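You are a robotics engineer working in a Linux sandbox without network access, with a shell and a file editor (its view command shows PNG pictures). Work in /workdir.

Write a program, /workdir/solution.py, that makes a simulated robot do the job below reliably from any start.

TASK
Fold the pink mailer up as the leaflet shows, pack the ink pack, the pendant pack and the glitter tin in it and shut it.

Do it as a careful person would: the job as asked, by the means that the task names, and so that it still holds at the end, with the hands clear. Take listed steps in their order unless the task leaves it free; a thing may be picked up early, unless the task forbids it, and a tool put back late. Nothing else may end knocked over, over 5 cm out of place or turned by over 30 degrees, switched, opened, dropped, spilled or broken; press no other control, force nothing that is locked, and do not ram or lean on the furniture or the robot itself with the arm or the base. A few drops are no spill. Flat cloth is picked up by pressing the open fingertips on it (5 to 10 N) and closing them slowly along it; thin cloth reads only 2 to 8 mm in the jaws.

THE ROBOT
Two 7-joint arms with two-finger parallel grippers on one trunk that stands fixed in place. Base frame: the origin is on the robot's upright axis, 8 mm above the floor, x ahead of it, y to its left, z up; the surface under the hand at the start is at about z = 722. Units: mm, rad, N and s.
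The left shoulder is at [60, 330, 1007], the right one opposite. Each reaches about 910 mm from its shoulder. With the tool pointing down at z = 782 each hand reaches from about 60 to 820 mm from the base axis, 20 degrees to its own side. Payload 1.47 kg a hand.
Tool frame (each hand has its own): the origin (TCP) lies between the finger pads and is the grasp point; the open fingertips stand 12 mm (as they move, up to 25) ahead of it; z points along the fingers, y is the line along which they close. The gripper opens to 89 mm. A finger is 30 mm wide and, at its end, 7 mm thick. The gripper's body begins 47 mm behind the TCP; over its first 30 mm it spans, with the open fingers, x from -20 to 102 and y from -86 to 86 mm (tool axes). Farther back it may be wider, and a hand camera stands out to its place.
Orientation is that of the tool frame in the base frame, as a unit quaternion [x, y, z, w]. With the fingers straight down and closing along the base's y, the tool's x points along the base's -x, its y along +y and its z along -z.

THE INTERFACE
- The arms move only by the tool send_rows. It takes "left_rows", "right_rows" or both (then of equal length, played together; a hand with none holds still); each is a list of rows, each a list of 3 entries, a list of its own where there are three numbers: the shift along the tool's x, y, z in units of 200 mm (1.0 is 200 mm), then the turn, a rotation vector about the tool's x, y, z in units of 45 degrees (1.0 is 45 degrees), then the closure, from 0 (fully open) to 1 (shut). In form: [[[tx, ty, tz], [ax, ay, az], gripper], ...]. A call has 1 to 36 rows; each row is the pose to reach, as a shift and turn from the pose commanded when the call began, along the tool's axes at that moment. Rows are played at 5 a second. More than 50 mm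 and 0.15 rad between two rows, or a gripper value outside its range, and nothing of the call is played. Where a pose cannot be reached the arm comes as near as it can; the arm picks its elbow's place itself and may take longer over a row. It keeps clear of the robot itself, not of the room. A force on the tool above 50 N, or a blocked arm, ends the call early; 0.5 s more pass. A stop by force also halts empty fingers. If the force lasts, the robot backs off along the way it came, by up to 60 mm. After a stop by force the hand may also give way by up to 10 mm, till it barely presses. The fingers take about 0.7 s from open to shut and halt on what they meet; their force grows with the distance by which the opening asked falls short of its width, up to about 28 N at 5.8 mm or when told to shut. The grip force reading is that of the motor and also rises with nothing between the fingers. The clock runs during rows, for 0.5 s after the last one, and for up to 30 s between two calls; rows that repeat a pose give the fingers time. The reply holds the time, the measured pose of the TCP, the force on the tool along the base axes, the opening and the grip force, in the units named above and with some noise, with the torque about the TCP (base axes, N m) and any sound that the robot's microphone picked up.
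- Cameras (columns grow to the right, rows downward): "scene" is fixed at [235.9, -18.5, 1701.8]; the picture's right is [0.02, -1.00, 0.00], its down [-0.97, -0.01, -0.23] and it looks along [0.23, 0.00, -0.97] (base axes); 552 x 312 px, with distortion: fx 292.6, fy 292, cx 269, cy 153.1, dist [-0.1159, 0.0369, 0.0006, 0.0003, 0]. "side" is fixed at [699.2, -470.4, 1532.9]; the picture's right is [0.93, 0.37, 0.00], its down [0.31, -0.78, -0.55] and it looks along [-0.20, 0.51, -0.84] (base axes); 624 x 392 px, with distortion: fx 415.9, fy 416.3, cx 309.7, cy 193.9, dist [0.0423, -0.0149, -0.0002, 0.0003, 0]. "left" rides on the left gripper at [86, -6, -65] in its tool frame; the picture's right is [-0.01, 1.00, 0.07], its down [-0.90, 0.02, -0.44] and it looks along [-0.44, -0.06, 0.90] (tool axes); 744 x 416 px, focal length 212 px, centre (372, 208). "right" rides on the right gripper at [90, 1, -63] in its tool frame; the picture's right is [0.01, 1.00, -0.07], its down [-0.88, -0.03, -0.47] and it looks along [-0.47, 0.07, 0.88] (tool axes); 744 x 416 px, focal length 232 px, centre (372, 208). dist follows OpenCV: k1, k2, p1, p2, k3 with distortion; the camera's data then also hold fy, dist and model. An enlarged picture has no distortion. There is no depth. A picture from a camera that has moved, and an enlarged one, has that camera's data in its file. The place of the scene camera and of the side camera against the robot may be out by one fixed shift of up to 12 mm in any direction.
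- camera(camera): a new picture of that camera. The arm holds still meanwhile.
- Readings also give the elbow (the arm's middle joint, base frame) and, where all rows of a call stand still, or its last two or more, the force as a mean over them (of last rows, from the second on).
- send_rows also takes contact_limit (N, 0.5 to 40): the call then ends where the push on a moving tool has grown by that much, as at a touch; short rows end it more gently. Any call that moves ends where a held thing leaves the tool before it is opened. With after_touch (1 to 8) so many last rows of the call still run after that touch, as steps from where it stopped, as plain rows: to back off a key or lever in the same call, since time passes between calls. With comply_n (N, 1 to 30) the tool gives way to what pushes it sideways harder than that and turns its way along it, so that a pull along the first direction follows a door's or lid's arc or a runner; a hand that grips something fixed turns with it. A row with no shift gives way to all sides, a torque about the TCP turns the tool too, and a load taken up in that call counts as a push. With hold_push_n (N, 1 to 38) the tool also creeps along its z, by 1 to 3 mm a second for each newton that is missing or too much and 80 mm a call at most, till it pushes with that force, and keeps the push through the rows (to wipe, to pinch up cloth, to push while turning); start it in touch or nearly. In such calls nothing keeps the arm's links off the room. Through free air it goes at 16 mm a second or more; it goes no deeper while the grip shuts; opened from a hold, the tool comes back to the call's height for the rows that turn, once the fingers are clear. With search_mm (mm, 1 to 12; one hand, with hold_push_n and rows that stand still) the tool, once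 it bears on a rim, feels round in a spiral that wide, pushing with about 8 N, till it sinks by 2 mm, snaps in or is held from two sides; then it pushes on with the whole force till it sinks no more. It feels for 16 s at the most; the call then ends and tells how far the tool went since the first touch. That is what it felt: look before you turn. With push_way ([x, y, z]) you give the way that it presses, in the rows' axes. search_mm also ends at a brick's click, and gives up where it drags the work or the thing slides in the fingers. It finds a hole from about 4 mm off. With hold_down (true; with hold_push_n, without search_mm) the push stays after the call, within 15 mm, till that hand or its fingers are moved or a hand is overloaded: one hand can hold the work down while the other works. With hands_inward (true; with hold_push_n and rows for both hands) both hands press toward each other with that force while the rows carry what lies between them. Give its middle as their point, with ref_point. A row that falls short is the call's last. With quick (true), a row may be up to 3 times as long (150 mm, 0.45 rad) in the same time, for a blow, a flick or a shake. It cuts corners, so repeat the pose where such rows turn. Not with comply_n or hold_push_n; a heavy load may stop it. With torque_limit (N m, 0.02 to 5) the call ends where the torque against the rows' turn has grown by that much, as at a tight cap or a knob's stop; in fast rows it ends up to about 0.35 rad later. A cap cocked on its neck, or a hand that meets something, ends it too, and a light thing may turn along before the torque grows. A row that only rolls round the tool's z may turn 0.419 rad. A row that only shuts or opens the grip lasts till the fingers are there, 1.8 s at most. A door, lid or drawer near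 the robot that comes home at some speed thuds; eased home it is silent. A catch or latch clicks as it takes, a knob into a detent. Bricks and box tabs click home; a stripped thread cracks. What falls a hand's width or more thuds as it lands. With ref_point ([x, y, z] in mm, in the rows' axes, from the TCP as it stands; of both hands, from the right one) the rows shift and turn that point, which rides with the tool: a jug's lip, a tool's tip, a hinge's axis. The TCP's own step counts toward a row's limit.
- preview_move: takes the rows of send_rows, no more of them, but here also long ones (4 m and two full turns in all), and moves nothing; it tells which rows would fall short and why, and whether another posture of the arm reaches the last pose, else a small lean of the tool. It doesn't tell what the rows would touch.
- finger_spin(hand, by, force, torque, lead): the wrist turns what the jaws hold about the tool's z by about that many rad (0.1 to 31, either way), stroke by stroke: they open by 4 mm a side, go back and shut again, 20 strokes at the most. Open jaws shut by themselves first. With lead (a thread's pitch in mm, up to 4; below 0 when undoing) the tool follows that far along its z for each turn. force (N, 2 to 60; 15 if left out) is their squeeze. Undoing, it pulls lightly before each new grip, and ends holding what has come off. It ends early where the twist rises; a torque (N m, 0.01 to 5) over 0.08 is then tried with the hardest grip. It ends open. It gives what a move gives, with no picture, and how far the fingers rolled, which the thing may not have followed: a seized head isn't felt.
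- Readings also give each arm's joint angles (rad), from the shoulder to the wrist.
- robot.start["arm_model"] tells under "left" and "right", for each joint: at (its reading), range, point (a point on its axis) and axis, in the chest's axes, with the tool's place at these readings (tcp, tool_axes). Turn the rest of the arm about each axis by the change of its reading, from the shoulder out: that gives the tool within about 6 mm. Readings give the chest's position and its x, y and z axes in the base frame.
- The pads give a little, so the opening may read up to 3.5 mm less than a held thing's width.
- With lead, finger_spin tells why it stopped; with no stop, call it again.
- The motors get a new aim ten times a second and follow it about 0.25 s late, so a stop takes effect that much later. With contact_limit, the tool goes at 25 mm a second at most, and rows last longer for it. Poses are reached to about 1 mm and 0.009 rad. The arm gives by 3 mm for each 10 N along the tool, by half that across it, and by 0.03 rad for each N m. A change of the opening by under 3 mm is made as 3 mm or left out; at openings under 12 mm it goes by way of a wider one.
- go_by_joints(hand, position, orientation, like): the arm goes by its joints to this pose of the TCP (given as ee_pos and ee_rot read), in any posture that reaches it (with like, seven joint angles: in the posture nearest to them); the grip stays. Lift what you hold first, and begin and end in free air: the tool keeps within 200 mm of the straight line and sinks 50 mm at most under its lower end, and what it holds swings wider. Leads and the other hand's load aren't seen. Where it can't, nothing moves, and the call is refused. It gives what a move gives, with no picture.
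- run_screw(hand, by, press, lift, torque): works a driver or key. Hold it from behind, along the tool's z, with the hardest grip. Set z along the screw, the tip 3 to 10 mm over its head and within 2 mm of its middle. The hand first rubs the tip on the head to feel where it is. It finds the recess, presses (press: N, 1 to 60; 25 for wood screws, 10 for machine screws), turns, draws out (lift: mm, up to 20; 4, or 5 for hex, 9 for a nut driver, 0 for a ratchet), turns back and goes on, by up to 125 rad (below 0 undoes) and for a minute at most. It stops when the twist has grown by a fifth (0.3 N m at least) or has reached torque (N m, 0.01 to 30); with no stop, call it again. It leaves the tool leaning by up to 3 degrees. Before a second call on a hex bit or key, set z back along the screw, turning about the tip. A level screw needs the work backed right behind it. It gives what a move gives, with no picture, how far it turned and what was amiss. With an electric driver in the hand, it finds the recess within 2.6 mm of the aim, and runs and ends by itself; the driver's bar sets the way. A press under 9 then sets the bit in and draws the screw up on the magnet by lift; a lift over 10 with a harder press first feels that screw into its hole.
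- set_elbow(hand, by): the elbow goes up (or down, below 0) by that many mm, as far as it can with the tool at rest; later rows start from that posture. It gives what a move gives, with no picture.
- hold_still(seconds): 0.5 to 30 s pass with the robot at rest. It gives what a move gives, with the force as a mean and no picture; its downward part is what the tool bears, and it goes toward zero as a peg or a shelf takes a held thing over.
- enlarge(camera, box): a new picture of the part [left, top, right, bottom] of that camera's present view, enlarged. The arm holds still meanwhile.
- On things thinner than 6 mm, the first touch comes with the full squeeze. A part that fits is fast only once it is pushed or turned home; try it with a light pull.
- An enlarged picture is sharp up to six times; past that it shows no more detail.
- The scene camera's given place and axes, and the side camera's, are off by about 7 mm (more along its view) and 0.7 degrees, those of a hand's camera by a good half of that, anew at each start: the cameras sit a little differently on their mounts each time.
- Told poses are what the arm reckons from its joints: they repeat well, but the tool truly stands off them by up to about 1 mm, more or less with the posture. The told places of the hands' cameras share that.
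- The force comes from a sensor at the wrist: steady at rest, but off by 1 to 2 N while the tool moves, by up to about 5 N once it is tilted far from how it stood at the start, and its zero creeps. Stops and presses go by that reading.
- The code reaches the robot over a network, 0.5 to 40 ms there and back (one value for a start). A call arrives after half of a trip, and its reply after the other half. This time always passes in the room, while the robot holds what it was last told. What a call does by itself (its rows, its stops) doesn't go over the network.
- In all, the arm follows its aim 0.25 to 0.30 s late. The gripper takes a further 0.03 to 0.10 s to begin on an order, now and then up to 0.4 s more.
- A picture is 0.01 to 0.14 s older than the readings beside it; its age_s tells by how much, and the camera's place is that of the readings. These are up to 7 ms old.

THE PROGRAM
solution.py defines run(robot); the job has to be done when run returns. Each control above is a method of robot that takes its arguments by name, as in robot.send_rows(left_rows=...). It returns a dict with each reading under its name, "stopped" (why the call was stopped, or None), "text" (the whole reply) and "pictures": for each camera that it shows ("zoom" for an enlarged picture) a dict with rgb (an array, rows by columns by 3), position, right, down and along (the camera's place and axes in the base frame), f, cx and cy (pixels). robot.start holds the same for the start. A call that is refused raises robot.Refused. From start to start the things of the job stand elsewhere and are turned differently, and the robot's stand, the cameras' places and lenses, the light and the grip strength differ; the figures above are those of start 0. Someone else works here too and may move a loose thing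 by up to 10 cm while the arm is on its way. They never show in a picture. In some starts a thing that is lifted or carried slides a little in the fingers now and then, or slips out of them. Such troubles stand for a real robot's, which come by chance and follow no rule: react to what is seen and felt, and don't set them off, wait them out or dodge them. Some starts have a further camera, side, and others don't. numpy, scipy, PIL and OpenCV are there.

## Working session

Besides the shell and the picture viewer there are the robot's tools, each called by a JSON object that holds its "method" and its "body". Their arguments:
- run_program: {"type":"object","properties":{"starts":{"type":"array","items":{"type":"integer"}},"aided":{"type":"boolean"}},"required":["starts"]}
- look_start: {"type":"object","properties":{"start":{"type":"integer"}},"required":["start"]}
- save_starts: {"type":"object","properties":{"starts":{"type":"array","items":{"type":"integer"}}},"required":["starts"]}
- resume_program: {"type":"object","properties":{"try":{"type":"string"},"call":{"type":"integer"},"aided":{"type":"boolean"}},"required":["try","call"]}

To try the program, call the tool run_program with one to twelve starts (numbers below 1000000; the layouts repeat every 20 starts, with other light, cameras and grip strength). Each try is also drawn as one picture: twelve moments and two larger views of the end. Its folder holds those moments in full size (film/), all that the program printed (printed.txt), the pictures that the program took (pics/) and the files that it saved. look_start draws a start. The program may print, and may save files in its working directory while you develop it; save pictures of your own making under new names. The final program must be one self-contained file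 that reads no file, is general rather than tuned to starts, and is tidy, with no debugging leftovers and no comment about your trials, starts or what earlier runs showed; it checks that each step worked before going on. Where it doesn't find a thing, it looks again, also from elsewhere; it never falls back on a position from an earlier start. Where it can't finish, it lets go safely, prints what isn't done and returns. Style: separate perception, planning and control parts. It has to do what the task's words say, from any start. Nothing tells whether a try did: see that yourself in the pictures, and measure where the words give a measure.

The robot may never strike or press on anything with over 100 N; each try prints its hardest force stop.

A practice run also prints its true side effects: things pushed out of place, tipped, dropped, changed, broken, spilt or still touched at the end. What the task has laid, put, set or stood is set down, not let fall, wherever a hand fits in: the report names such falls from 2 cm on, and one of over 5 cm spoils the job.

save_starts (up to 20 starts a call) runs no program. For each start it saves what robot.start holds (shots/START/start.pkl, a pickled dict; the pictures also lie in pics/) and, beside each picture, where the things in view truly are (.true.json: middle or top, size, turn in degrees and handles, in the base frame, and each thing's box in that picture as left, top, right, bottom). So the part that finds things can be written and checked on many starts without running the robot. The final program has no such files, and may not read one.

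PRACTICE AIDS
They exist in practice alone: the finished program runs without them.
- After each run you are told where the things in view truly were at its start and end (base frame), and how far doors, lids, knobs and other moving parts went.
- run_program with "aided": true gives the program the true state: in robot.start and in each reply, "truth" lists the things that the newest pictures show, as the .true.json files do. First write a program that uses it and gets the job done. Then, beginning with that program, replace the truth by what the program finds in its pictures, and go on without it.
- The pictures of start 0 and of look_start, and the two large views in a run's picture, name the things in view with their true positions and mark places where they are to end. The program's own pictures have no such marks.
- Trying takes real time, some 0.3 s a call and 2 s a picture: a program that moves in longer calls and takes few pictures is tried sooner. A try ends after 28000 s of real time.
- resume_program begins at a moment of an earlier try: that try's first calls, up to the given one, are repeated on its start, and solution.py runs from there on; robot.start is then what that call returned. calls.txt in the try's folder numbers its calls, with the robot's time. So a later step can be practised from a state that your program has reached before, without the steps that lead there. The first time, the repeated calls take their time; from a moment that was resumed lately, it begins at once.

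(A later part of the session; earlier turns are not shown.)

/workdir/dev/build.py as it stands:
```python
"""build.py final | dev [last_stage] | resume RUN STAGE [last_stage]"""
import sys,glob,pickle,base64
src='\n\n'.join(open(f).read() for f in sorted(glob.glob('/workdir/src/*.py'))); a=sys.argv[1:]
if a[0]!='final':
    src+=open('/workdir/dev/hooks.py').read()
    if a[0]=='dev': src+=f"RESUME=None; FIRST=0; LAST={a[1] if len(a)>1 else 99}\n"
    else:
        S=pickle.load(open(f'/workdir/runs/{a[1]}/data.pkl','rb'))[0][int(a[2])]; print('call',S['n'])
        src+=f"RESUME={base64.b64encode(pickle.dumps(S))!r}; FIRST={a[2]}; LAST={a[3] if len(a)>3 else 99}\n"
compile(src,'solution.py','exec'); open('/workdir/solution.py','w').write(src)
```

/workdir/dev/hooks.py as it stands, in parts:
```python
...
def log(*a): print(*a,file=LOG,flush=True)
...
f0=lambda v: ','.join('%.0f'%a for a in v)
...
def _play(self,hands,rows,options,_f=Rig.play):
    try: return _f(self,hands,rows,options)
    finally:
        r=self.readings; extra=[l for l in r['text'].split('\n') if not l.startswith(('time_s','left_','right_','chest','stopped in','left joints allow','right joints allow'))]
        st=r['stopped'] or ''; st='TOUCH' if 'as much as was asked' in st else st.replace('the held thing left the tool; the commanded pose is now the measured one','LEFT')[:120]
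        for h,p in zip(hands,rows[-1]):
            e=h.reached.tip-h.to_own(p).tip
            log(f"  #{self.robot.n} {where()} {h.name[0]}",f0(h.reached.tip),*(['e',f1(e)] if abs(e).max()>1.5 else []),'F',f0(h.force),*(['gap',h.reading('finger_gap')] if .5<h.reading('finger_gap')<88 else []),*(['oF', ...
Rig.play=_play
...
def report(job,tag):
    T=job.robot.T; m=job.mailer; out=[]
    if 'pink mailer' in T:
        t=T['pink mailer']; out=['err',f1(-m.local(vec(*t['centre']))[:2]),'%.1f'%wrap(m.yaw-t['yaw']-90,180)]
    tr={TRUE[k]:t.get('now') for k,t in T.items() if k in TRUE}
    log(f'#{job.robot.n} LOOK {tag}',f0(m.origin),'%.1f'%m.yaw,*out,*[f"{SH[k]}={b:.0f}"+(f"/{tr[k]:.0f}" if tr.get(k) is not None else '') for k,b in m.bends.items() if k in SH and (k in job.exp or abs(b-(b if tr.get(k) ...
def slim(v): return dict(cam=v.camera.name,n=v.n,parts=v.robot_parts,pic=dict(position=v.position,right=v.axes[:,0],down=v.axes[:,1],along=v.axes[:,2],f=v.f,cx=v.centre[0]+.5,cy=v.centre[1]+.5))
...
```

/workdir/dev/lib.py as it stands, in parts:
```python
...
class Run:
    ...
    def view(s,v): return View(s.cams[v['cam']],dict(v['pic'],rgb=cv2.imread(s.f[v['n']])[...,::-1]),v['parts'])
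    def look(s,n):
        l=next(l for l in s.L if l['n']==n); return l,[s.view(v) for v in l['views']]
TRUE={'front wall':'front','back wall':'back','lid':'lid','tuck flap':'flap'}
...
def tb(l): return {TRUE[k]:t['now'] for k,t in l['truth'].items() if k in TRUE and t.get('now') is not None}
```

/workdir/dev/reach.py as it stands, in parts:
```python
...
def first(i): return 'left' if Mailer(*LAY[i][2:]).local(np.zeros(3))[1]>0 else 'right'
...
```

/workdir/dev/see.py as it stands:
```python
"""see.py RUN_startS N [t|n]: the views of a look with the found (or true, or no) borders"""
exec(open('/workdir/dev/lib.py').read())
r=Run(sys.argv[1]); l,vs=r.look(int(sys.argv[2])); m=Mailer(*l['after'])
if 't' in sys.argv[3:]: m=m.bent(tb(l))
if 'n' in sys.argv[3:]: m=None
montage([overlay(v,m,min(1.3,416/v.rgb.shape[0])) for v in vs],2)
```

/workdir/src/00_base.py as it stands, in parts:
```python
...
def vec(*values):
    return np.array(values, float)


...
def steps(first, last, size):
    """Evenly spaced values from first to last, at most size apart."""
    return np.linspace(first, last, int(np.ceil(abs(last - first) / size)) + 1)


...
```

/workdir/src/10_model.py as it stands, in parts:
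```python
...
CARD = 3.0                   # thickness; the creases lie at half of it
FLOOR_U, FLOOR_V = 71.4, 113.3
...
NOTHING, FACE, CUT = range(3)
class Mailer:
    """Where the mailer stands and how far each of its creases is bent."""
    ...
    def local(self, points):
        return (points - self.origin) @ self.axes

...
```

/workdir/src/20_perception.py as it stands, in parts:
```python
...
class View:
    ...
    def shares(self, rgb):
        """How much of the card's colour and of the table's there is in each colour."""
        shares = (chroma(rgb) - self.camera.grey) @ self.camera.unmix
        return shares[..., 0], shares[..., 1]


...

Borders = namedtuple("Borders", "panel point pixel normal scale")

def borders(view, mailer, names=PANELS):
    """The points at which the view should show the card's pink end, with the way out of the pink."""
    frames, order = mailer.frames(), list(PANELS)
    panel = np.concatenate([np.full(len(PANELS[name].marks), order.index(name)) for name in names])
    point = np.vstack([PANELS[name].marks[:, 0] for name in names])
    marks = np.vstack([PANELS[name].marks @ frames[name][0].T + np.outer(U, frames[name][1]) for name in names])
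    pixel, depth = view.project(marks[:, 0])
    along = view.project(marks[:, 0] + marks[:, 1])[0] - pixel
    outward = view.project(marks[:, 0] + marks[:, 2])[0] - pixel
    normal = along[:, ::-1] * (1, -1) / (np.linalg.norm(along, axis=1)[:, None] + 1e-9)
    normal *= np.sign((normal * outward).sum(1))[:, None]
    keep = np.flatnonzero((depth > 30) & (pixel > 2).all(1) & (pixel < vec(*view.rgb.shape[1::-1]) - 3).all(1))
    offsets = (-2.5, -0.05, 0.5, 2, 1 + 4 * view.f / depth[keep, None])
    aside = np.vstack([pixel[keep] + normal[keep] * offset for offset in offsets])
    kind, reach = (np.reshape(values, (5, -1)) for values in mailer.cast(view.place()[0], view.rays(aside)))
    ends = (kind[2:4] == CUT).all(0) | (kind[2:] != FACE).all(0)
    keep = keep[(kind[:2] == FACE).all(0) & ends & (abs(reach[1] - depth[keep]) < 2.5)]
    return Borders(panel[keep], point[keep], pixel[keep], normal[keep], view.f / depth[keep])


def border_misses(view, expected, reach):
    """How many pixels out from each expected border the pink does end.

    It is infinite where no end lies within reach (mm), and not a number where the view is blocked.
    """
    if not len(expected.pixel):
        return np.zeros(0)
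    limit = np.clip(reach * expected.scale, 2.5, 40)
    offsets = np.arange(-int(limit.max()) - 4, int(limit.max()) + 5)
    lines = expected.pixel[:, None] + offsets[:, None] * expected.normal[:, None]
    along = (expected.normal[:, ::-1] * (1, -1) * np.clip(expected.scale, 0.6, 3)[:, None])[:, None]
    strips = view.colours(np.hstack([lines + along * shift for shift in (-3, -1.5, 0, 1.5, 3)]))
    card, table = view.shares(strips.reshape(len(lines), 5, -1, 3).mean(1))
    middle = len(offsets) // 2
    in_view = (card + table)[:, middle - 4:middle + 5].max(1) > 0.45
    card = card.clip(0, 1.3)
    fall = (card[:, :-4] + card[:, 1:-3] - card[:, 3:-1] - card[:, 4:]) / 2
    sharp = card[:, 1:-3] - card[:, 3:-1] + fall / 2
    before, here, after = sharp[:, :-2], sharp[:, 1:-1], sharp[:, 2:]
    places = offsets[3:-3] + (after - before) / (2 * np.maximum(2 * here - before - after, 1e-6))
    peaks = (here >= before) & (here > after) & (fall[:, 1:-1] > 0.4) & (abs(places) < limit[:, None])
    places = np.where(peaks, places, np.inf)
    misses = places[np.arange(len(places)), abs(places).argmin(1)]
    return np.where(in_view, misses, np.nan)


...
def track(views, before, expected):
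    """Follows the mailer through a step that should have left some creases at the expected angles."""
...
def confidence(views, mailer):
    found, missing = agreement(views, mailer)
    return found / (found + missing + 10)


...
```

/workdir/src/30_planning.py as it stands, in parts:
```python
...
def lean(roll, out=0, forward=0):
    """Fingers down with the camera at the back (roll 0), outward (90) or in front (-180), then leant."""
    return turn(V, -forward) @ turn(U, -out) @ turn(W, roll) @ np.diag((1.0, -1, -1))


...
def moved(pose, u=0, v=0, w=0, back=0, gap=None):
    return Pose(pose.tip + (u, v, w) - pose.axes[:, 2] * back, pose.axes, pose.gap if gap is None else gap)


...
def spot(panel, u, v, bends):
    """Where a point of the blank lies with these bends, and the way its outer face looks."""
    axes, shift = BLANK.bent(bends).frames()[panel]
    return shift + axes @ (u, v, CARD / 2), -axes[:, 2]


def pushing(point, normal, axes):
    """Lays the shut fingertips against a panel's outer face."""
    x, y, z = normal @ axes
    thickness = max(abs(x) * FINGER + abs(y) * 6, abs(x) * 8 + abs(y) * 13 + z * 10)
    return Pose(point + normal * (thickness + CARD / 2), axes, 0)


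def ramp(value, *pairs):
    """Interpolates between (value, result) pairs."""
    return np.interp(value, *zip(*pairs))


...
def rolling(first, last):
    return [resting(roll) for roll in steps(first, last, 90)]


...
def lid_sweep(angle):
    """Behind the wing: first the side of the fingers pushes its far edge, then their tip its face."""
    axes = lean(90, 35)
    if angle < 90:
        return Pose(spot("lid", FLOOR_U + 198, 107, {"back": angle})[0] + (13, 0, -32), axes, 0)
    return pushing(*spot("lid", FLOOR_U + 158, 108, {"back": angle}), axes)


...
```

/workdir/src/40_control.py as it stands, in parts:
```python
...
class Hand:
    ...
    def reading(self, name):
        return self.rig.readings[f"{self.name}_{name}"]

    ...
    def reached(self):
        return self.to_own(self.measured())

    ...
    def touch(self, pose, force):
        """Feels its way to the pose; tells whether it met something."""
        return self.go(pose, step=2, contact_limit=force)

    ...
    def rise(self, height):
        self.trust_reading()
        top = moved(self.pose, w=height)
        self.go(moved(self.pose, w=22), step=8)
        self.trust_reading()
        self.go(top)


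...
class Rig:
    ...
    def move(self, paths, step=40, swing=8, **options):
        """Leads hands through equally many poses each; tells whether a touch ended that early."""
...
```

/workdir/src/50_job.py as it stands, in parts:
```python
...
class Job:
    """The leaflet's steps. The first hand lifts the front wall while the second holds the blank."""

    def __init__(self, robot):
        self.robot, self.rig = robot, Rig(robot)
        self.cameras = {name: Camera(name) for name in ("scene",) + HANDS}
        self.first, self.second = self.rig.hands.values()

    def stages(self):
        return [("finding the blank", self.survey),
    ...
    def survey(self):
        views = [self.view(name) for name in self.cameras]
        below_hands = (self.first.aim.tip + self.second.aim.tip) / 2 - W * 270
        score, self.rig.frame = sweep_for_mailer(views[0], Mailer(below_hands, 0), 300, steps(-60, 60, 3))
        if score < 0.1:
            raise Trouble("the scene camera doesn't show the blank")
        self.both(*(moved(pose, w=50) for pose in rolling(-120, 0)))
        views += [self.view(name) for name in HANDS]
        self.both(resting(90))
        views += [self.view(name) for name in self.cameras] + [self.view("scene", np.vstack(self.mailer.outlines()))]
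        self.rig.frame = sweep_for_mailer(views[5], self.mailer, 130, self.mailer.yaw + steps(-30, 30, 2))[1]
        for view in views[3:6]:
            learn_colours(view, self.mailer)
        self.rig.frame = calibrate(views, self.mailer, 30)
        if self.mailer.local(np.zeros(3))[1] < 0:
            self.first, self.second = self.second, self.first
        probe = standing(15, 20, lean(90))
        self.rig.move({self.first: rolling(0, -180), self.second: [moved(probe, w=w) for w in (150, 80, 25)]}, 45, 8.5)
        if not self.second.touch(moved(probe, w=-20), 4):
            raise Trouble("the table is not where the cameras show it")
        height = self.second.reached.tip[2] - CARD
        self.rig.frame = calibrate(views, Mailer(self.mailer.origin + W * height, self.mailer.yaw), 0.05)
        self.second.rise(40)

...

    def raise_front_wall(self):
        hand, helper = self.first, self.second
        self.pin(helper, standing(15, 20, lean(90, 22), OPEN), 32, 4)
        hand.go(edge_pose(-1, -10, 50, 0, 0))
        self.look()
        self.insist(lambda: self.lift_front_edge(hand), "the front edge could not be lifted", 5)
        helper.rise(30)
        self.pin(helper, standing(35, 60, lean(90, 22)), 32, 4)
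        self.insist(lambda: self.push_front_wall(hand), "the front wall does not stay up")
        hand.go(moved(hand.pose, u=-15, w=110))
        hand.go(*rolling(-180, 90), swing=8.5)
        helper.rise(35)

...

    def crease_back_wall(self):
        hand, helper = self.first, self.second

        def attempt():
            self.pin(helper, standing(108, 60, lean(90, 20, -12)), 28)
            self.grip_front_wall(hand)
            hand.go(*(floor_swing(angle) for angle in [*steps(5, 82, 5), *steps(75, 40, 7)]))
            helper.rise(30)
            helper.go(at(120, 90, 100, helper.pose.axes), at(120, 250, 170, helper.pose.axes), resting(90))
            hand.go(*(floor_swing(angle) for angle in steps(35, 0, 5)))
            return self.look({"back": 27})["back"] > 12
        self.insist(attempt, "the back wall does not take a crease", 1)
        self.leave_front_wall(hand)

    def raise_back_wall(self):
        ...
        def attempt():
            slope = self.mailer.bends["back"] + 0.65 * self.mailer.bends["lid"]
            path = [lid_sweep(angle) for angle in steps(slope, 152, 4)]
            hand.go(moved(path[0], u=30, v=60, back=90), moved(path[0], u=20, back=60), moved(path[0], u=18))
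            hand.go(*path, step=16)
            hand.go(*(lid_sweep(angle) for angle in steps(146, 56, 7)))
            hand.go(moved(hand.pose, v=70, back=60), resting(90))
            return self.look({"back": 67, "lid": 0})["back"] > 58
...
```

View /workdir/v/b.png

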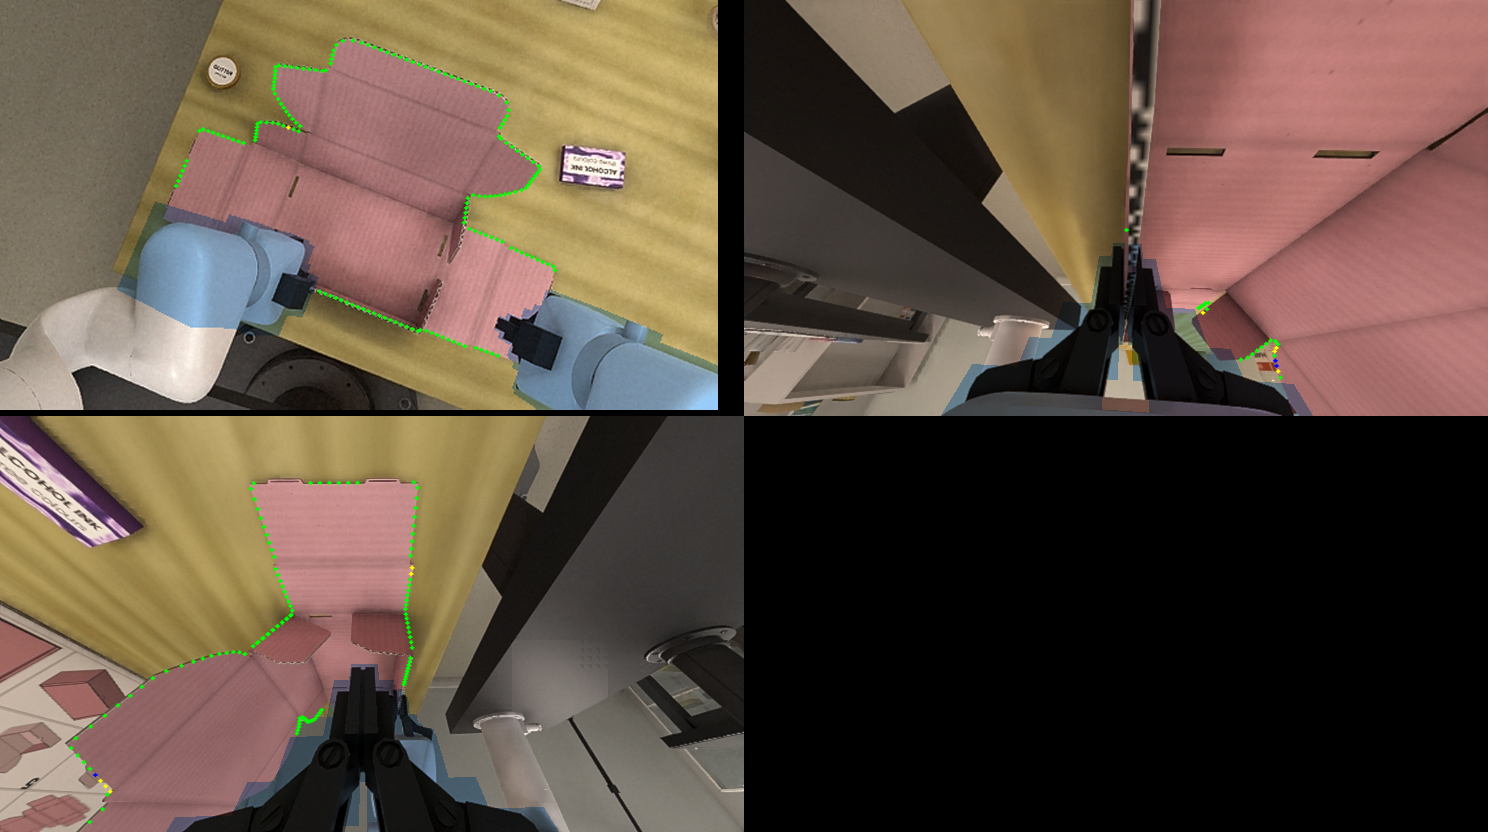

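```bash
cd /workdir && python3 - <<'EOF'
import re
p='src/20_perception.py'; s=open(p).read()
s=s.replace('''Borders = namedtuple("Borders", "panel point pixel normal scale")''','''Borders = namedtuple("Borders", "panel point pixel normal scale faint")''')
s=s.replace('''"""The points at which the view should show the card's pink end, with the way out of the pink."""''','''"""The points at which the view should show a panel end; before more card such a border is faint."""''')
s=s.replace('''    ends = (kind[2:4] == CUT).all(0) | (kind[2:] != FACE).all(0)
    keep = keep[(kind[:2] == FACE).all(0) & ends & (abs(reach[1] - depth[keep]) < 2.5)]
    return Borders(panel[keep], point[keep], pixel[keep], normal[keep], view.f / depth[keep])
''','''    plain = (kind[2:4] == CUT).all(0) | (kind[2:] != FACE).all(0)
    shown = (kind[:2] == FACE).all(0) & (abs(reach[1] - depth[keep]) < 2.5) & (plain | (reach[3] > depth[keep] + 12))
    keep = keep[shown]
    return Borders(panel[keep], point[keep], pixel[keep], normal[keep], view.f / depth[keep], ~plain[shown])
''')
s=s.replace('''    card, table = view.shares(strips.reshape(len(lines), 5, -1, 3).mean(1))
    middle = len(offsets) // 2
    in_view = (card + table)[:, middle - 4:middle + 5].max(1) > 0.45
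    card = card.clip(0, 1.3)
    fall = (card[:, :-4] + card[:, 1:-3] - card[:, 3:-1] - card[:, 4:]) / 2
    sharp = card[:, 1:-3] - card[:, 3:-1] + fall / 2
''','''    strips = strips.reshape(len(lines), 5, -1, 3).mean(1)
    card, table = view.shares(strips)
    middle = len(offsets) // 2
    in_view = (card + table)[:, middle - 4:middle + 5].max(1) > 0.45
    fall, sharp = falls(card.clip(0, 1.3)) + abs(falls(3 * np.log(strips.mean(-1) + 8))) * expected.faint[:, None]
''')
s=s.replace('''def border_misses(view, expected, reach):
    """How many pixels out from each expected border the pink does end.
''','''def falls(rows):
    """How much each row falls at each place: over a wide span, and with the stress on a narrow one."""
    wide = (rows[:, :-4] + rows[:, 1:-3] - rows[:, 3:-1] - rows[:, 4:]) / 2
    return np.array([wide, rows[:, 1:-3] - rows[:, 3:-1] + wide / 2])


def border_misses(view, expected, reach):
    """How many pixels out from each expected border the panel does end.
''')
open(p,'w').write(s)
EOF
cat > dev/retrack.py <<'EOF'
"""retrack.py RUN[_startS] [from_n [to_n]]: run track() again on the saved looks"""
exec(open('/workdir/dev/lib.py').read())
SH={v:''.join(w[0] for w in k.split()).upper() for k,v in TRUE.items()}
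a=sys.argv[1:]; lo=int(a[1]) if len(a)>1 else 0; hi=int(a[2]) if len(a)>2 else 9999
for d in sorted(glob.glob(f'/workdir/runs/{a[0]}'+('' if '_' in a[0] else '_*'))):
    r=Run(d.split('/')[-1]); print(d[14:])
    for l in r.L:
        if not lo<=l['n']<=hi: continue
        l,vs=r.look(l['n']); t0=time.time(); m=track(vs,Mailer(*l['before']),l['expected']); T=tb(l); t=l['truth'].get('pink mailer')
        print(l['n'],l['where'],'%.1fs'%(time.time()-t0),'c%.2f'%confidence(vs,m),t and (-m.local(vec(*t['centre']))[:2]).round(1),*[f"{SH[k]}={b:.0f}"+(f"/{T[k]:.0f}" if k in T else '') for k,b in m.bends.items() if k in SH and abs(b)>2])
EOF
python3 dev/retrack.py 036 95; grep -h -E "rel1|done|BW" runs/020_start1/log.txt | tail -8 | cut -c1-200; grep -h -E "BW" runs/021_start1/log.txt | cut -c1-200 | tail -12
```

```text
036_start1
99 raise_back_wall 0.5s c0.79 [0.5 0.8] FW=70/70 BW=64 L=7 RFE=-3/-2
106 grip_front_wall 0.3s c0.87 [0.7 0.9] FW=90/90 BW=61/61 L=7/6 RFE=-2/-2
112 fold_back_ear 0.3s c0.79 [-0.3  1.9] FW=90/90 BW=58/58 L=6 LFE=-2/-2 RBE=85/84
118 fold_front_ear 0.3s c0.89 [-0.   1.3] FW=90/90 BW=58/58 L=6 RFE=87/85 RBE=85/84
124 fold_front_ear 0.3s c0.88 [0.6 1.2] FW=90/90 BW=58/58 L=6 LFE=-2/-2 RFE=89/87 RBE=85/84
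130 fold_front_ear 0.3s c0.89 [0.3 1.3] FW=90/90 BW=58/58 L=6 RFE=89/88 RBE=85/84
036_start10
95 pin 0.2s c0.71 [ 0.4 -0.1] FW=70/69 BW=26 RFE=-2/-1
102 raise_back_wall 0.4s c0.77 [ 0.3 -0.5] FW=70/69 BW=64 L=7
109 grip_front_wall 0.3s c0.83 [-0.  -0.6] FW=91/90 BW=61/61 L=7/6
115 fold_back_ear 0.3s c0.76 [0.1 0.7] FW=90/90 BW=58/58 L=6 RBE=84/83
121 fold_front_ear 0.3s c0.86 [-0.3  0.5] FW=91/90 BW=58/58 L=6 LBE=-2 RFE=88/84 RBE=83/83
127 fold_front_ear 0.3s c0.85 [0.1 0.5] FW=91/90 BW=58/58 L=6 LBE=-2 RFE=87/86 RBE=83/83
133 fold_front_ear 0.2s c0.86 [0.3 0.3] FW=90/90 BW=58/58 L=6 RFE=88/88 RBE=83/83
036_start15
96 pin 0.2s c0.69 [0.8 0.1] FW=69/69 BW=27
103 raise_back_wall 0.4s c0.76 [ 0.1 -0.1] FW=70/69 BW=64 L=7
110 grip_front_wall 0.3s c0.83 [ 0.4 -0.6] FW=90/90 BW=61/61 L=7/6
116 fold_back_ear 0.3s c0.83 [ 1.  -1.2] FW=90/90 BW=59/58 L=5 LBE=84/83
122 fold_front_ear 0.3s c0.85 [ 0.5 -0.7] FW=90/90 BW=59/58 L=5 LFE=84/82 LBE=84/83
128 fold_front_ear 0.2s c0.85 [ 0.2 -1.1] FW=90/90 BW=59/58 L=5 LFE=87/85 LBE=84/83
134 fold_front_ear 0.2s c0.84 [ 0.2 -1.2] FW=90/90 BW=59/58 L=5 LFE=88/87 LBE=84/83
036_start18
#1 LOOK  [399.0, -4.0, 730.0] -93.0 0 BW=66 FW=71 LBE=-1 LLW=1 RBE=-1 RFE=-9
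#4 LOOK  [402.0, -6.0, 729.0] -94.0 0 BW=141 L=2 LBE=-7 LLW=1 RBE=-7 RFE=-9
#6 LOOK rel150 [401.0, -6.0, 731.0] -94.0 1 BW=68 L=2 LBE=-1 LLW=-1 RBE=-1 RFE=-9 RIW=1 ROW=-3 RWT=1
#8 LOOK  [401.0, -6.0, 729.0] -94.0 0 BW=142 L=2 LBE=-8 LLW=1 RBE=-8 RFE=-9
#10 LOOK rel157 [401.0, -6.0, 731.0] -94.0 1 BW=68 L=2 LBE=-1 LLW=-1 RBE=-1 RFE=-9 RIW=1 ROW=-2 RWT=1
#12 LOOK  [402.0, -7.0, 729.0] -94.0 0 BW=144 L=2 LBE=-13 LLW=1 RBE=-13 RFE=-9
#14 LOOK rel163 [401.0, -7.0, 731.0] -94.0 1 BW=73 L=2 LBE=-5 LLW=-1 RBE=-5 RFE=-9 RIW=1 ROW=-3 RWT=1
#16 LOOK done [401.0, -6.0, 730.0] -94.0 0 BW=72 FW=71 LBE=-5 RBE=-5 RFE=-9
#9 LOOK  [400.0, -6.0, 730.0] -93.0 0 BW=94 FW=90 LBE=30 LFE=-8 RFE=-9
#11 LOOK  [403.0, -9.0, 729.0] -95.0 0 BW=89 FW=90 LBE=86 LFE=-8 LLW=1 RFE=-9
#13 LOOK  [403.0, -9.0, 729.0] -95.0 0 BW=68 FW=90 L=2 LBE=167 LFE=-8 LLW=1 RFE=-9
#16 LOOK  [402.0, -8.0, 729.0] -94.0 0 BW=68 FW=90 LBE=86 LFE=-8 LLW=1 RFE=-9
#19 LOOK  [401.0, -8.0, 729.0] -94.0 0 BW=68 FW=90 LBE=86 LFE=170 RBE=-5 RFE=-9
#22 LOOK  [401.0, -8.0, 730.0] -94.0 0 BW=68 FW=90 LBE=86 LFE=87 LLW=1 RFE=-9
#26 LOOK  [400.0, -8.0, 729.0] -94.0 0 BW=68 FW=90 LBE=86 LFE=87 RBE=-5 RFE=-9
#29 LOOK  [399.0, -9.0, 730.0] -95.0 0 BW=92 FW=90 LBE=86 LFE=87 RBE=30 RFE=-9
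#31 LOOK  [404.0, -4.0, 731.0] -92.0 1 BW=92 FW=91 LBE=86 LFE=87 RBE=77 RFE=-9 RLW=6
#33 LOOK  [402.0, -7.0, 730.0] -94.0 0 BW=73 FW=90 L=1 LBE=86 LFE=87 RBE=157 RFE=-9
#39 LOOK  [401.0, -7.0, 730.0] -94.0 0 BW=71 FW=90 LBE=86 LFE=87 RBE=84 RFE=156
#42 LOOK  [401.0, -8.0, 729.0] -94.0 0 BW=71 FW=90 LBE=86 LFE=87 RBE=84 RFE=80
```

```bash
cd /workdir && python3 - <<'EOF'
p='src/30_planning.py'; s=open(p).read()
s=s.replace('''    """Behind the wing: first the side of the fingers pushes its far edge, then their tip its face."""
    axes = lean(90, 35)
''','''    """The side of the fingers pushes the wing's far edge; then their tip slides down to the back wall."""
    reach, v, out, forward = (ramp(angle, (100, first), (128, last)) for first, last in ((158, 58), (108, 40), (35, 10), (0, -15)))
    axes = lean(90, out, forward)
''')
s=s.replace('''    return pushing(*spot("lid", FLOOR_U + 158, 108, {"back": angle}), axes)''','''    return pushing(*spot("lid", FLOOR_U + reach, v, {"back": angle}), axes)''')
open(p,'w').write(s)
p='src/50_job.py'; s=open(p).read()
s=s.replace('''"""The leaflet's steps. The first hand lifts the front wall while the second holds the blank."""''','''"""The leaflet's steps. The lid points to the first hand's side, the front edge to the second's."""''')
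s=s.replace('''        self.rig.move({self.first: rolling(0, -180), self.second: [moved(probe, w=w) for w in (150, 80, 25)]}, 45, 8.5)
        if not self.second.touch(moved(probe, w=-20), 4):''','''        self.rig.move({self.second: rolling(0, -180), self.first: [moved(probe, w=w) for w in (150, 80, 25)]}, 45, 8.5)
        if not self.first.touch(moved(probe, w=-20), 4):''')
s=s.replace("height = self.second.reached.tip[2] - CARD","height = self.first.reached.tip[2] - CARD").replace("        self.second.rise(40)","        self.first.rise(40)")
s=s.replace('''    def raise_front_wall(self):
        hand, helper = self.first, self.second''','''    def raise_front_wall(self):
        hand, helper = self.second, self.first''')
s=s.replace('''    def crease_back_wall(self):
        hand, helper = self.first, self.second''','''    def crease_back_wall(self):
        hand, helper = self.second, self.first''')
s=s.replace("steps(slope, 152, 4)","steps(slope, 161, 4)").replace("steps(146, 56, 7)","steps(150, 56, 7)")
open(p,'w').write(s)
p='dev/hooks.py'; s=open(p).read()
s=s.replace("""*(['oF',""","""*(['q7=%.0f'%np.degrees(h.reading('joint angles')[6]),'el',f0(h.reading('elbow'))] if abs(h.reading('joint angles')[6])>2.85 else []),*(['oF',""")
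s=s.replace("""if k in SH and (k in job.exp or""","""if k in SH and (k in job.exp or k=='back' and 30<b<85 or""")
open(p,'w').write(s)
EOF
python3 dev/build.py dev
```

```text
(no output)
```

{"method": "run_program", "body": {"starts": [1,12,15,18], "aided": true}}

```text
start 1: the program ran to its end; ended at 310 s after 219 calls; force stops 1, the hardest at 62 N; side effects: gift mailer right side is still touched; gift mailer right inner is still touched; gift mailer left side is still touched; gift mailer left inner is still touched; picture: runs/037_start1/film.png
truly, at the start (base frame, mm): pink mailer middle [401.0, -6.0, 729.0], turned -96.0 degrees; ink pack middle [584.0, -274.0, 737.0], turned 99.0 degrees; pink mailer inside top [405.0, -6.0, 731.0], turned -96.0 degrees; pendant pack middle [732.0, 191.0, 736.0], turned 12.0 degrees; glitter tin middle [573.0, 238.0, 736.0], turned -98.0 degrees; pink mailer right back ear middle [489.0, -159.0, 729.0], turned to 0.0 degrees (shut 90.0, open 0.0); pink mailer right outer wall middle [385.0, -153.0, 729.0], turned to 0.0 degrees (shut 90.0, open 0.0); pink mailer right wall top middle [381.0, -190.0, 729.0], turned to 0.0 degrees (shut 90.0, open 0.0); pink mailer right inner wall middle [377.0, -226.0, 729.0], turned to 0.0 degrees (shut 90.0, open 0.0); pink mailer left wall top middle [420.0, 178.0, 729.0], turned to 0.0 degrees (shut 90.0, open 0.0); pink mailer left outer wall middle [417.0, 141.0, 729.0], turned to 0.0 degrees (shut 90.0, open 0.0); pink mailer left inner wall middle [424.0, 214.0, 729.0], turned to 0.0 degrees (shut 90.0, open 0.0); pink mailer left back ear middle [520.0, 124.0, 729.0], turned to 0.0 degrees (shut 90.0, open 0.0); pink mailer back wall middle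 [506.0, -17.0, 729.0], turned to -0.0 degrees (shut 90.0, open 0.0); pink mailer right front ear middle [282.0, -136.0, 729.0], turned to -0.0 degrees (shut 90.0, open 0.0); pink mailer right lid wing middle [597.0, -156.0, 729.0], turned to 0.0 degrees (shut 90.0, open 0.0)
truly, at the end (base frame, mm): pink mailer middle [392.0, -5.0, 804.0], turned -97.0 degrees; ink pack middle [584.0, -274.0, 737.0], turned 99.0 degrees; pink mailer inside top [396.0, -6.0, 806.0], turned -97.0 degrees; pendant pack middle [732.0, 191.0, 736.0], turned 12.0 degrees; glitter tin middle [573.0, 238.0, 736.0], turned -98.0 degrees; pink mailer right wall top middle [378.0, -114.0, 872.0], turned to 91.0 degrees (shut 90.0, open 0.0); pink mailer left wall top middle [407.0, 104.0, 872.0], turned to 92.0 degrees (shut 90.0, open 0.0); pink mailer right front ear middle [339.0, -109.0, 838.0], turned to 89.6 degrees (shut 90.0, open 0.0); pink mailer left front ear middle [367.0, 109.0, 838.0], turned to 89.6 degrees (shut 90.0, open 0.0); pink mailer right outer wall middle [377.0, -118.0, 838.0], turned to 89.6 degrees (shut 90.0, open 0.0); pink mailer right inner wall middle [378.0, -111.0, 839.0], turned to 89.3 degrees (shut 90.0, open 0.0); pink mailer left outer wall middle [407.0, 107.0, 838.0], turned to 89.6 degrees (shut 90.0, open 0.0); pink mailer left inner wall middle [406.0, 101.0, 838.0], turned to 88.1 degrees (shut 90.0, open 0.0); pink mailer right back ear middle [417.0, -120.0, 837.0], turned to 89.6 degrees (shut 90.0, open 0.0); pink mailer left back ear middle [446.0, 99.0, 837.0], turned to 89.6 degrees (shut 90.0, open 0.0); pink mailer left lid wing middle [485.0, 112.0, 943.0], turned to -0.2 degrees (shut 90.0, open 0.0)
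truly, parts that move: pink mailer right back ear turns from 90 (shut) to 0 (open) degrees: 0 at the start, -10.9 to 91.7 on the way, 89.6 at the end; pink mailer right outer wall turns from 90 (shut) to 0 (open) degrees: 0 at the start, 0 to 90.4 on the way, 89.6 at the end; pink mailer right wall top turns from 90 (shut) to 0 (open) degrees: 0 at the start, 0 to 92 on the way, 91 at the end; pink mailer right inner wall turns from 90 (shut) to 0 (open) degrees: 0 at the start, 0 to 106.3 on the way, 89.3 at the end; pink mailer left wall top turns from 90 (shut) to 0 (open) degrees: 0 at the start, -0.2 to 92.5 on the way, 92 at the end; pink mailer left outer wall turns from 90 (shut) to 0 (open) degrees: 0 at the start, -0.1 to 90.4 on the way, 89.6 at the end; pink mailer left inner wall turns from 90 (shut) to 0 (open) degrees: 0 at the start, 0 to 109 on the way, 88.1 at the end; pink mailer left back ear turns from 90 (shut) to 0 (open) degrees: 0 at the start, -10.9 to 90.9 on the way, 89.6 at the end
Stopped while locking the second side wall: stopped in row 5 (left hand): the force on the tool passed its limit at 62 N (the readings are from after the stop); the commanded pose is now the measured one.
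Not done: locking the second side wall, packing the things, bending the flap and the wings, shutting the lid

start 12: the program ran to its end; ended at 58 s after 48 calls; force stops 0; side effects: gift mailer is still touched; picture: runs/037_start12/film.png
truly, at the start (base frame, mm): pink mailer middle [407.0, 116.0, 737.0], turned -109.0 degrees; ink pack middle [611.0, -226.0, 744.0], turned 167.0 degrees; pink mailer inside top [411.0, 114.0, 738.0], turned -109.0 degrees; pendant pack middle [766.0, 129.0, 744.0], turned -89.0 degrees; glitter tin middle [607.0, 272.0, 743.0], turned -94.0 degrees; pink mailer right back ear middle [458.0, -53.0, 737.0], turned to 0.0 degrees (shut 90.0, open 0.0); pink mailer right wall top middle [346.0, -59.0, 737.0], turned to 0.0 degrees (shut 90.0, open 0.0); pink mailer right inner wall middle [334.0, -93.0, 737.0], turned to 0.0 degrees (shut 90.0, open 0.0); pink mailer right lid wing middle [564.0, -75.0, 737.0], turned to 0.0 degrees (shut 90.0, open 0.0); pink mailer right outer wall middle [358.0, -23.0, 737.0], turned to 0.0 degrees (shut 90.0, open 0.0); pink mailer left outer wall middle [456.0, 255.0, 737.0], turned to 0.0 degrees (shut 90.0, open 0.0); pink mailer left front ear middle [356.0, 285.0, 737.0], turned to -0.0 degrees (shut 90.0, open 0.0); pink mailer left wall top middle [469.0, 290.0, 737.0], turned to 0.0 degrees (shut 90.0, open 0.0); pink mailer front wall middle [308.0, 151.0, 737.0], turned to 0.0 degrees (shut 90.0, open 0.0); pink mailer left inner wall middle [481.0, 325.0, 737.0], turned to 0.0 degrees (shut 90.0, open 0.0); pink mailer left back ear middle [553.0, 215.0, 737.0], turned to 0.0 degrees (shut 90.0, open 0.0)
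truly, at the end (base frame, mm): pink mailer middle [405.0, 115.0, 737.0], turned -109.0 degrees; ink pack middle [611.0, -226.0, 744.0], turned 167.0 degrees; pink mailer inside top [409.0, 113.0, 738.0], turned -109.0 degrees; pendant pack middle [766.0, 129.0, 744.0], turned -89.0 degrees; glitter tin middle [607.0, 272.0, 743.0], turned -94.0 degrees; pink mailer front wall middle [309.0, 148.0, 752.0], turned to 26.9 degrees (shut 90.0, open 0.0); pink mailer back wall middle [505.0, 80.0, 737.0], turned to 0.0 degrees (shut 90.0, open 0.0); pink mailer right outer wall middle [356.0, -24.0, 737.0], turned to 0.0 degrees (shut 90.0, open 0.0); pink mailer right back ear middle [457.0, -54.0, 737.0], turned to 0.0 degrees (shut 90.0, open 0.0); pink mailer right wall top middle [344.0, -60.0, 737.0], turned to -0.0 degrees (shut 90.0, open 0.0); pink mailer left front ear middle [357.0, 282.0, 751.0], turned to 0.0 degrees (shut 90.0, open 0.0); pink mailer right front ear middle [263.0, 14.0, 751.0], turned to -0.0 degrees (shut 90.0, open 0.0); pink mailer right inner wall middle [332.0, -94.0, 737.0], turned to -0.0 degrees (shut 90.0, open 0.0); pink mailer lid middle [603.0, 46.0, 737.0], turned to -0.0 degrees (shut 90.0, open 0.0); pink mailer right lid wing middle [562.0, -76.0, 737.0], turned to 0.0 degrees (shut 90.0, open 0.0); pink mailer left outer wall middle [454.0, 254.0, 737.0], turned to 0.0 degrees (shut 90.0, open 0.0)
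truly, parts that move: pink mailer right back ear turns from 90 (shut) to 0 (open) degrees: 0 at the start, 0 to 0 on the way, 0 at the end; pink mailer right wall top turns from 90 (shut) to 0 (open) degrees: 0 at the start, 0 to 0 on the way, -0 at the end; pink mailer right inner wall turns from 90 (shut) to 0 (open) degrees: 0 at the start, 0 to 0 on the way, -0 at the end; pink mailer right lid wing turns from 90 (shut) to 0 (open) degrees: 0 at the start, 0 to 0 on the way, 0 at the end; pink mailer right outer wall turns from 90 (shut) to 0 (open) degrees: 0 at the start, 0 to 0 on the way, 0 at the end; pink mailer left outer wall turns from 90 (shut) to 0 (open) degrees: 0 at the start, 0 to 0 on the way, 0 at the end; pink mailer left front ear turns from 90 (shut) to 0 (open) degrees: -0 at the start, -0 to -0 on the way, 0 at the end; pink mailer left wall top turns from 90 (shut) to 0 (open) degrees: 0 at the start, 0 to 0 on the way, -0 at the end
Stopped while raising the front wall: left hand out of reach, approached as far as the arm can: row 3 (row 3: the arm would meet the robot's body; short by 4.0 mm and 0.105 rad).
Not done: raising the front wall, creasing the back wall, raising the back wall, folding the ears in, raising the side walls, locking the first side wall, locking the second side wall, packing the things, bending the flap and the wings, shutting the lid

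start 15: the program ran to its end; ended at 222 s after 165 calls; force stops 0; side effects: gift mailer front is still touched; picture: runs/037_start15/film.png
truly, at the start (base frame, mm): pink mailer middle [459.0, -84.0, 725.0], turned -69.0 degrees; ink pack middle [740.0, -228.0, 732.0], turned 148.0 degrees; pink mailer inside top [463.0, -83.0, 726.0], turned -69.0 degrees; pendant pack middle [733.0, 229.0, 732.0], turned 35.0 degrees; glitter tin middle [501.0, 207.0, 731.0], turned 138.0 degrees; pink mailer front wall middle [361.0, -123.0, 725.0], turned to 0.0 degrees (shut 90.0, open 0.0); pink mailer right front ear middle [414.0, -255.0, 725.0], turned to -0.0 degrees (shut 90.0, open 0.0); pink mailer right outer wall middle [513.0, -222.0, 725.0], turned to 0.0 degrees (shut 90.0, open 0.0); pink mailer left inner wall middle [378.0, 122.0, 725.0], turned to 0.0 degrees (shut 90.0, open 0.0); pink mailer right wall top middle [526.0, -256.0, 725.0], turned to 0.0 degrees (shut 90.0, open 0.0); pink mailer left wall top middle [392.0, 88.0, 725.0], turned to 0.0 degrees (shut 90.0, open 0.0); pink mailer left back ear middle [504.0, 86.0, 725.0], turned to 0.0 degrees (shut 90.0, open 0.0); pink mailer right inner wall middle [540.0, -291.0, 725.0], turned to 0.0 degrees (shut 90.0, open 0.0); pink mailer left outer wall middle [405.0, 53.0, 725.0], turned to 0.0 degrees (shut 90.0, open 0.0); pink mailer right back ear middle [608.0, -179.0, 725.0], turned to 0.0 degrees (shut 90.0, open 0.0); pink mailer back wall middle [557.0, -46.0, 725.0], turned to -0.0 degrees (shut 90.0, open 0.0)
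truly, at the end (base frame, mm): pink mailer middle [462.0, -78.0, 725.0], turned -69.0 degrees; ink pack middle [740.0, -228.0, 732.0], turned 148.0 degrees; pink mailer inside top [466.0, -77.0, 726.0], turned -69.0 degrees; pendant pack middle [733.0, 229.0, 732.0], turned 35.0 degrees; glitter tin middle [501.0, 207.0, 731.0], turned 138.0 degrees; pink mailer front wall middle [395.0, -104.0, 759.0], turned to 89.8 degrees (shut 90.0, open 0.0); pink mailer right front ear middle [465.0, -197.0, 758.0], turned to 86.2 degrees (shut 90.0, open 0.0); pink mailer right outer wall middle [512.0, -209.0, 746.0], turned to 38.8 degrees (shut 90.0, open 0.0); pink mailer right wall top middle [522.0, -237.0, 770.0], turned to 1.2 degrees (shut 90.0, open 0.0); pink mailer right back ear middle [558.0, -164.0, 769.0], turned to 83.5 degrees (shut 90.0, open 0.0); pink mailer right inner wall middle [532.0, -262.0, 794.0], turned to 1.2 degrees (shut 90.0, open 0.0); pink mailer left inner wall middle [384.0, 129.0, 725.0], turned to 0.0 degrees (shut 90.0, open 0.0); pink mailer back wall middle [545.0, -47.0, 755.0], turned to 60.7 degrees (shut 90.0, open 0.0); pink mailer left front ear middle [385.0, 14.0, 758.0], turned to 83.3 degrees (shut 90.0, open 0.0); pink mailer left wall top middle [397.0, 95.0, 725.0], turned to 0.0 degrees (shut 90.0, open 0.0); pink mailer left back ear middle [477.0, 49.0, 769.0], turned to 82.9 degrees (shut 90.0, open 0.0)
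truly, parts that move: pink mailer front wall turns from 90 (shut) to 0 (open) degrees: 0 at the start, 0 to 142.1 on the way, 89.8 at the end; pink mailer right front ear turns from 90 (shut) to 0 (open) degrees: -0 at the start, -13.1 to 90 on the way, 86.2 at the end; pink mailer right outer wall turns from 90 (shut) to 0 (open) degrees: 0 at the start, -0.1 to 90.4 on the way, 38.8 at the end; pink mailer left inner wall turns from 90 (shut) to 0 (open) degrees: 0 at the start, 0 to 0 on the way, 0 at the end; pink mailer right wall top turns from 90 (shut) to 0 (open) degrees: 0 at the start, -0.2 to 7.2 on the way, 1.2 at the end; pink mailer left wall top turns from 90 (shut) to 0 (open) degrees: 0 at the start, 0 to 0.1 on the way, 0 at the end; pink mailer left back ear turns from 90 (shut) to 0 (open) degrees: 0 at the start, -10.5 to 83.3 on the way, 82.9 at the end; pink mailer right inner wall turns from 90 (shut) to 0 (open) degrees: 0 at the start, 0 to 6.1 on the way, 1.2 at the end
Stopped while raising the side walls: left hand out of reach, approached as far as the arm can: row 13 (row 13: the arm would meet the robot's body; short by 5.0 mm and 0.105 rad).
Not done: raising the side walls, locking the first side wall, locking the second side wall, packing the things, bending the flap and the wings, shutting the lid

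start 18: the program ran to its end; ended at 133 s after 106 calls; force stops 0; side effects: gift mailer front is still touched; picture: runs/037_start18/film.png
truly, at the start (base frame, mm): pink mailer middle [420.0, 79.0, 729.0], turned -124.0 degrees; ink pack middle [449.0, -224.0, 736.0], turned 21.0 degrees; pink mailer inside top [424.0, 77.0, 730.0], turned -124.0 degrees; pendant pack middle [739.0, 175.0, 735.0], turned -66.0 degrees; glitter tin middle [655.0, 209.0, 736.0], turned 89.0 degrees; pink mailer left front ear middle [415.0, 255.0, 729.0], turned to -0.0 degrees (shut 90.0, open 0.0); pink mailer left wall top middle [525.0, 231.0, 729.0], turned to 0.0 degrees (shut 90.0, open 0.0); pink mailer left outer wall middle [504.0, 200.0, 729.0], turned to 0.0 degrees (shut 90.0, open 0.0); pink mailer left inner wall middle [546.0, 261.0, 729.0], turned to 0.0 degrees (shut 90.0, open 0.0); pink mailer left back ear middle [587.0, 137.0, 729.0], turned to 0.0 degrees (shut 90.0, open 0.0); pink mailer front wall middle [333.0, 138.0, 729.0], turned to 0.0 degrees (shut 90.0, open 0.0); pink mailer right back ear middle [426.0, -98.0, 729.0], turned to 0.0 degrees (shut 90.0, open 0.0); pink mailer right lid wing middle [522.0, -146.0, 729.0], turned to 0.0 degrees (shut 90.0, open 0.0); pink mailer back wall middle [507.0, 19.0, 729.0], turned to -0.0 degrees (shut 90.0, open 0.0); pink mailer right outer wall middle [337.0, -43.0, 729.0], turned to 0.0 degrees (shut 90.0, open 0.0); pink mailer right wall top middle [316.0, -74.0, 729.0], turned to 0.0 degrees (shut 90.0, open 0.0)
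truly, at the end (base frame, mm): pink mailer middle [414.0, 74.0, 729.0], turned -125.0 degrees; ink pack middle [449.0, -224.0, 736.0], turned 21.0 degrees; pink mailer inside top [418.0, 71.0, 730.0], turned -125.0 degrees; pendant pack middle [739.0, 175.0, 735.0], turned -66.0 degrees; glitter tin middle [655.0, 209.0, 736.0], turned 89.0 degrees; pink mailer front wall middle [356.0, 115.0, 763.0], turned to 90.0 degrees (shut 90.0, open 0.0); pink mailer left front ear middle [437.0, 232.0, 762.0], turned to -3.1 degrees (shut 90.0, open 0.0); pink mailer left outer wall middle [499.0, 194.0, 729.0], turned to 0.0 degrees (shut 90.0, open 0.0); pink mailer right lid wing middle [444.0, -104.0, 857.0], turned to 1.4 degrees (shut 90.0, open 0.0); pink mailer left wall top middle [521.0, 225.0, 729.0], turned to -0.2 degrees (shut 90.0, open 0.0); pink mailer back wall middle [484.0, 24.0, 760.0], turned to 66.1 degrees (shut 90.0, open 0.0); pink mailer right back ear middle [402.0, -92.0, 758.0], turned to -2.1 degrees (shut 90.0, open 0.0); pink mailer right inner wall middle [286.0, -107.0, 729.0], turned to 0.0 degrees (shut 90.0, open 0.0); pink mailer left back ear middle [567.0, 140.0, 758.0], turned to -2.1 degrees (shut 90.0, open 0.0); pink mailer right wall top middle [308.0, -77.0, 729.0], turned to 0.0 degrees (shut 90.0, open 0.0); pink mailer left inner wall middle [542.0, 255.0, 729.0], turned to 0.2 degrees (shut 90.0, open 0.0)
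truly, parts that move: pink mailer left front ear turns from 90 (shut) to 0 (open) degrees: -0 at the start, -14.1 to -0 on the way, -3.1 at the end; pink mailer left wall top turns from 90 (shut) to 0 (open) degrees: 0 at the start, -0.3 to 0 on the way, -0.2 at the end; pink mailer left outer wall turns from 90 (shut) to 0 (open) degrees: 0 at the start, -0.1 to 1.1 on the way, 0 at the end; pink mailer left inner wall turns from 90 (shut) to 0 (open) degrees: 0 at the start, 0 to 0.3 on the way, 0.2 at the end; pink mailer left back ear turns from 90 (shut) to 0 (open) degrees: 0 at the start, -11.4 to 0.2 on the way, -2.1 at the end; pink mailer front wall turns from 90 (shut) to 0 (open) degrees: 0 at the start, 0 to 142.6 on the way, 90 at the end; pink mailer right back ear turns from 90 (shut) to 0 (open) degrees: 0 at the start, -11.4 to 0.1 on the way, -2.1 at the end; pink mailer right lid wing turns from 90 (shut) to 0 (open) degrees: 0 at the start, 0 to 1.5 on the way, 1.4 at the end
Stopped while folding the ears in: right hand out of reach, approached as far as the arm can: row 5 (row 5: the arm would meet the robot's body; short by 24.0 mm and 0.035 rad).
Not done: folding the ears in, raising the side walls, locking the first side wall, locking the second side wall, packing the things, bending the flap and the wings, shutting the lid
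```

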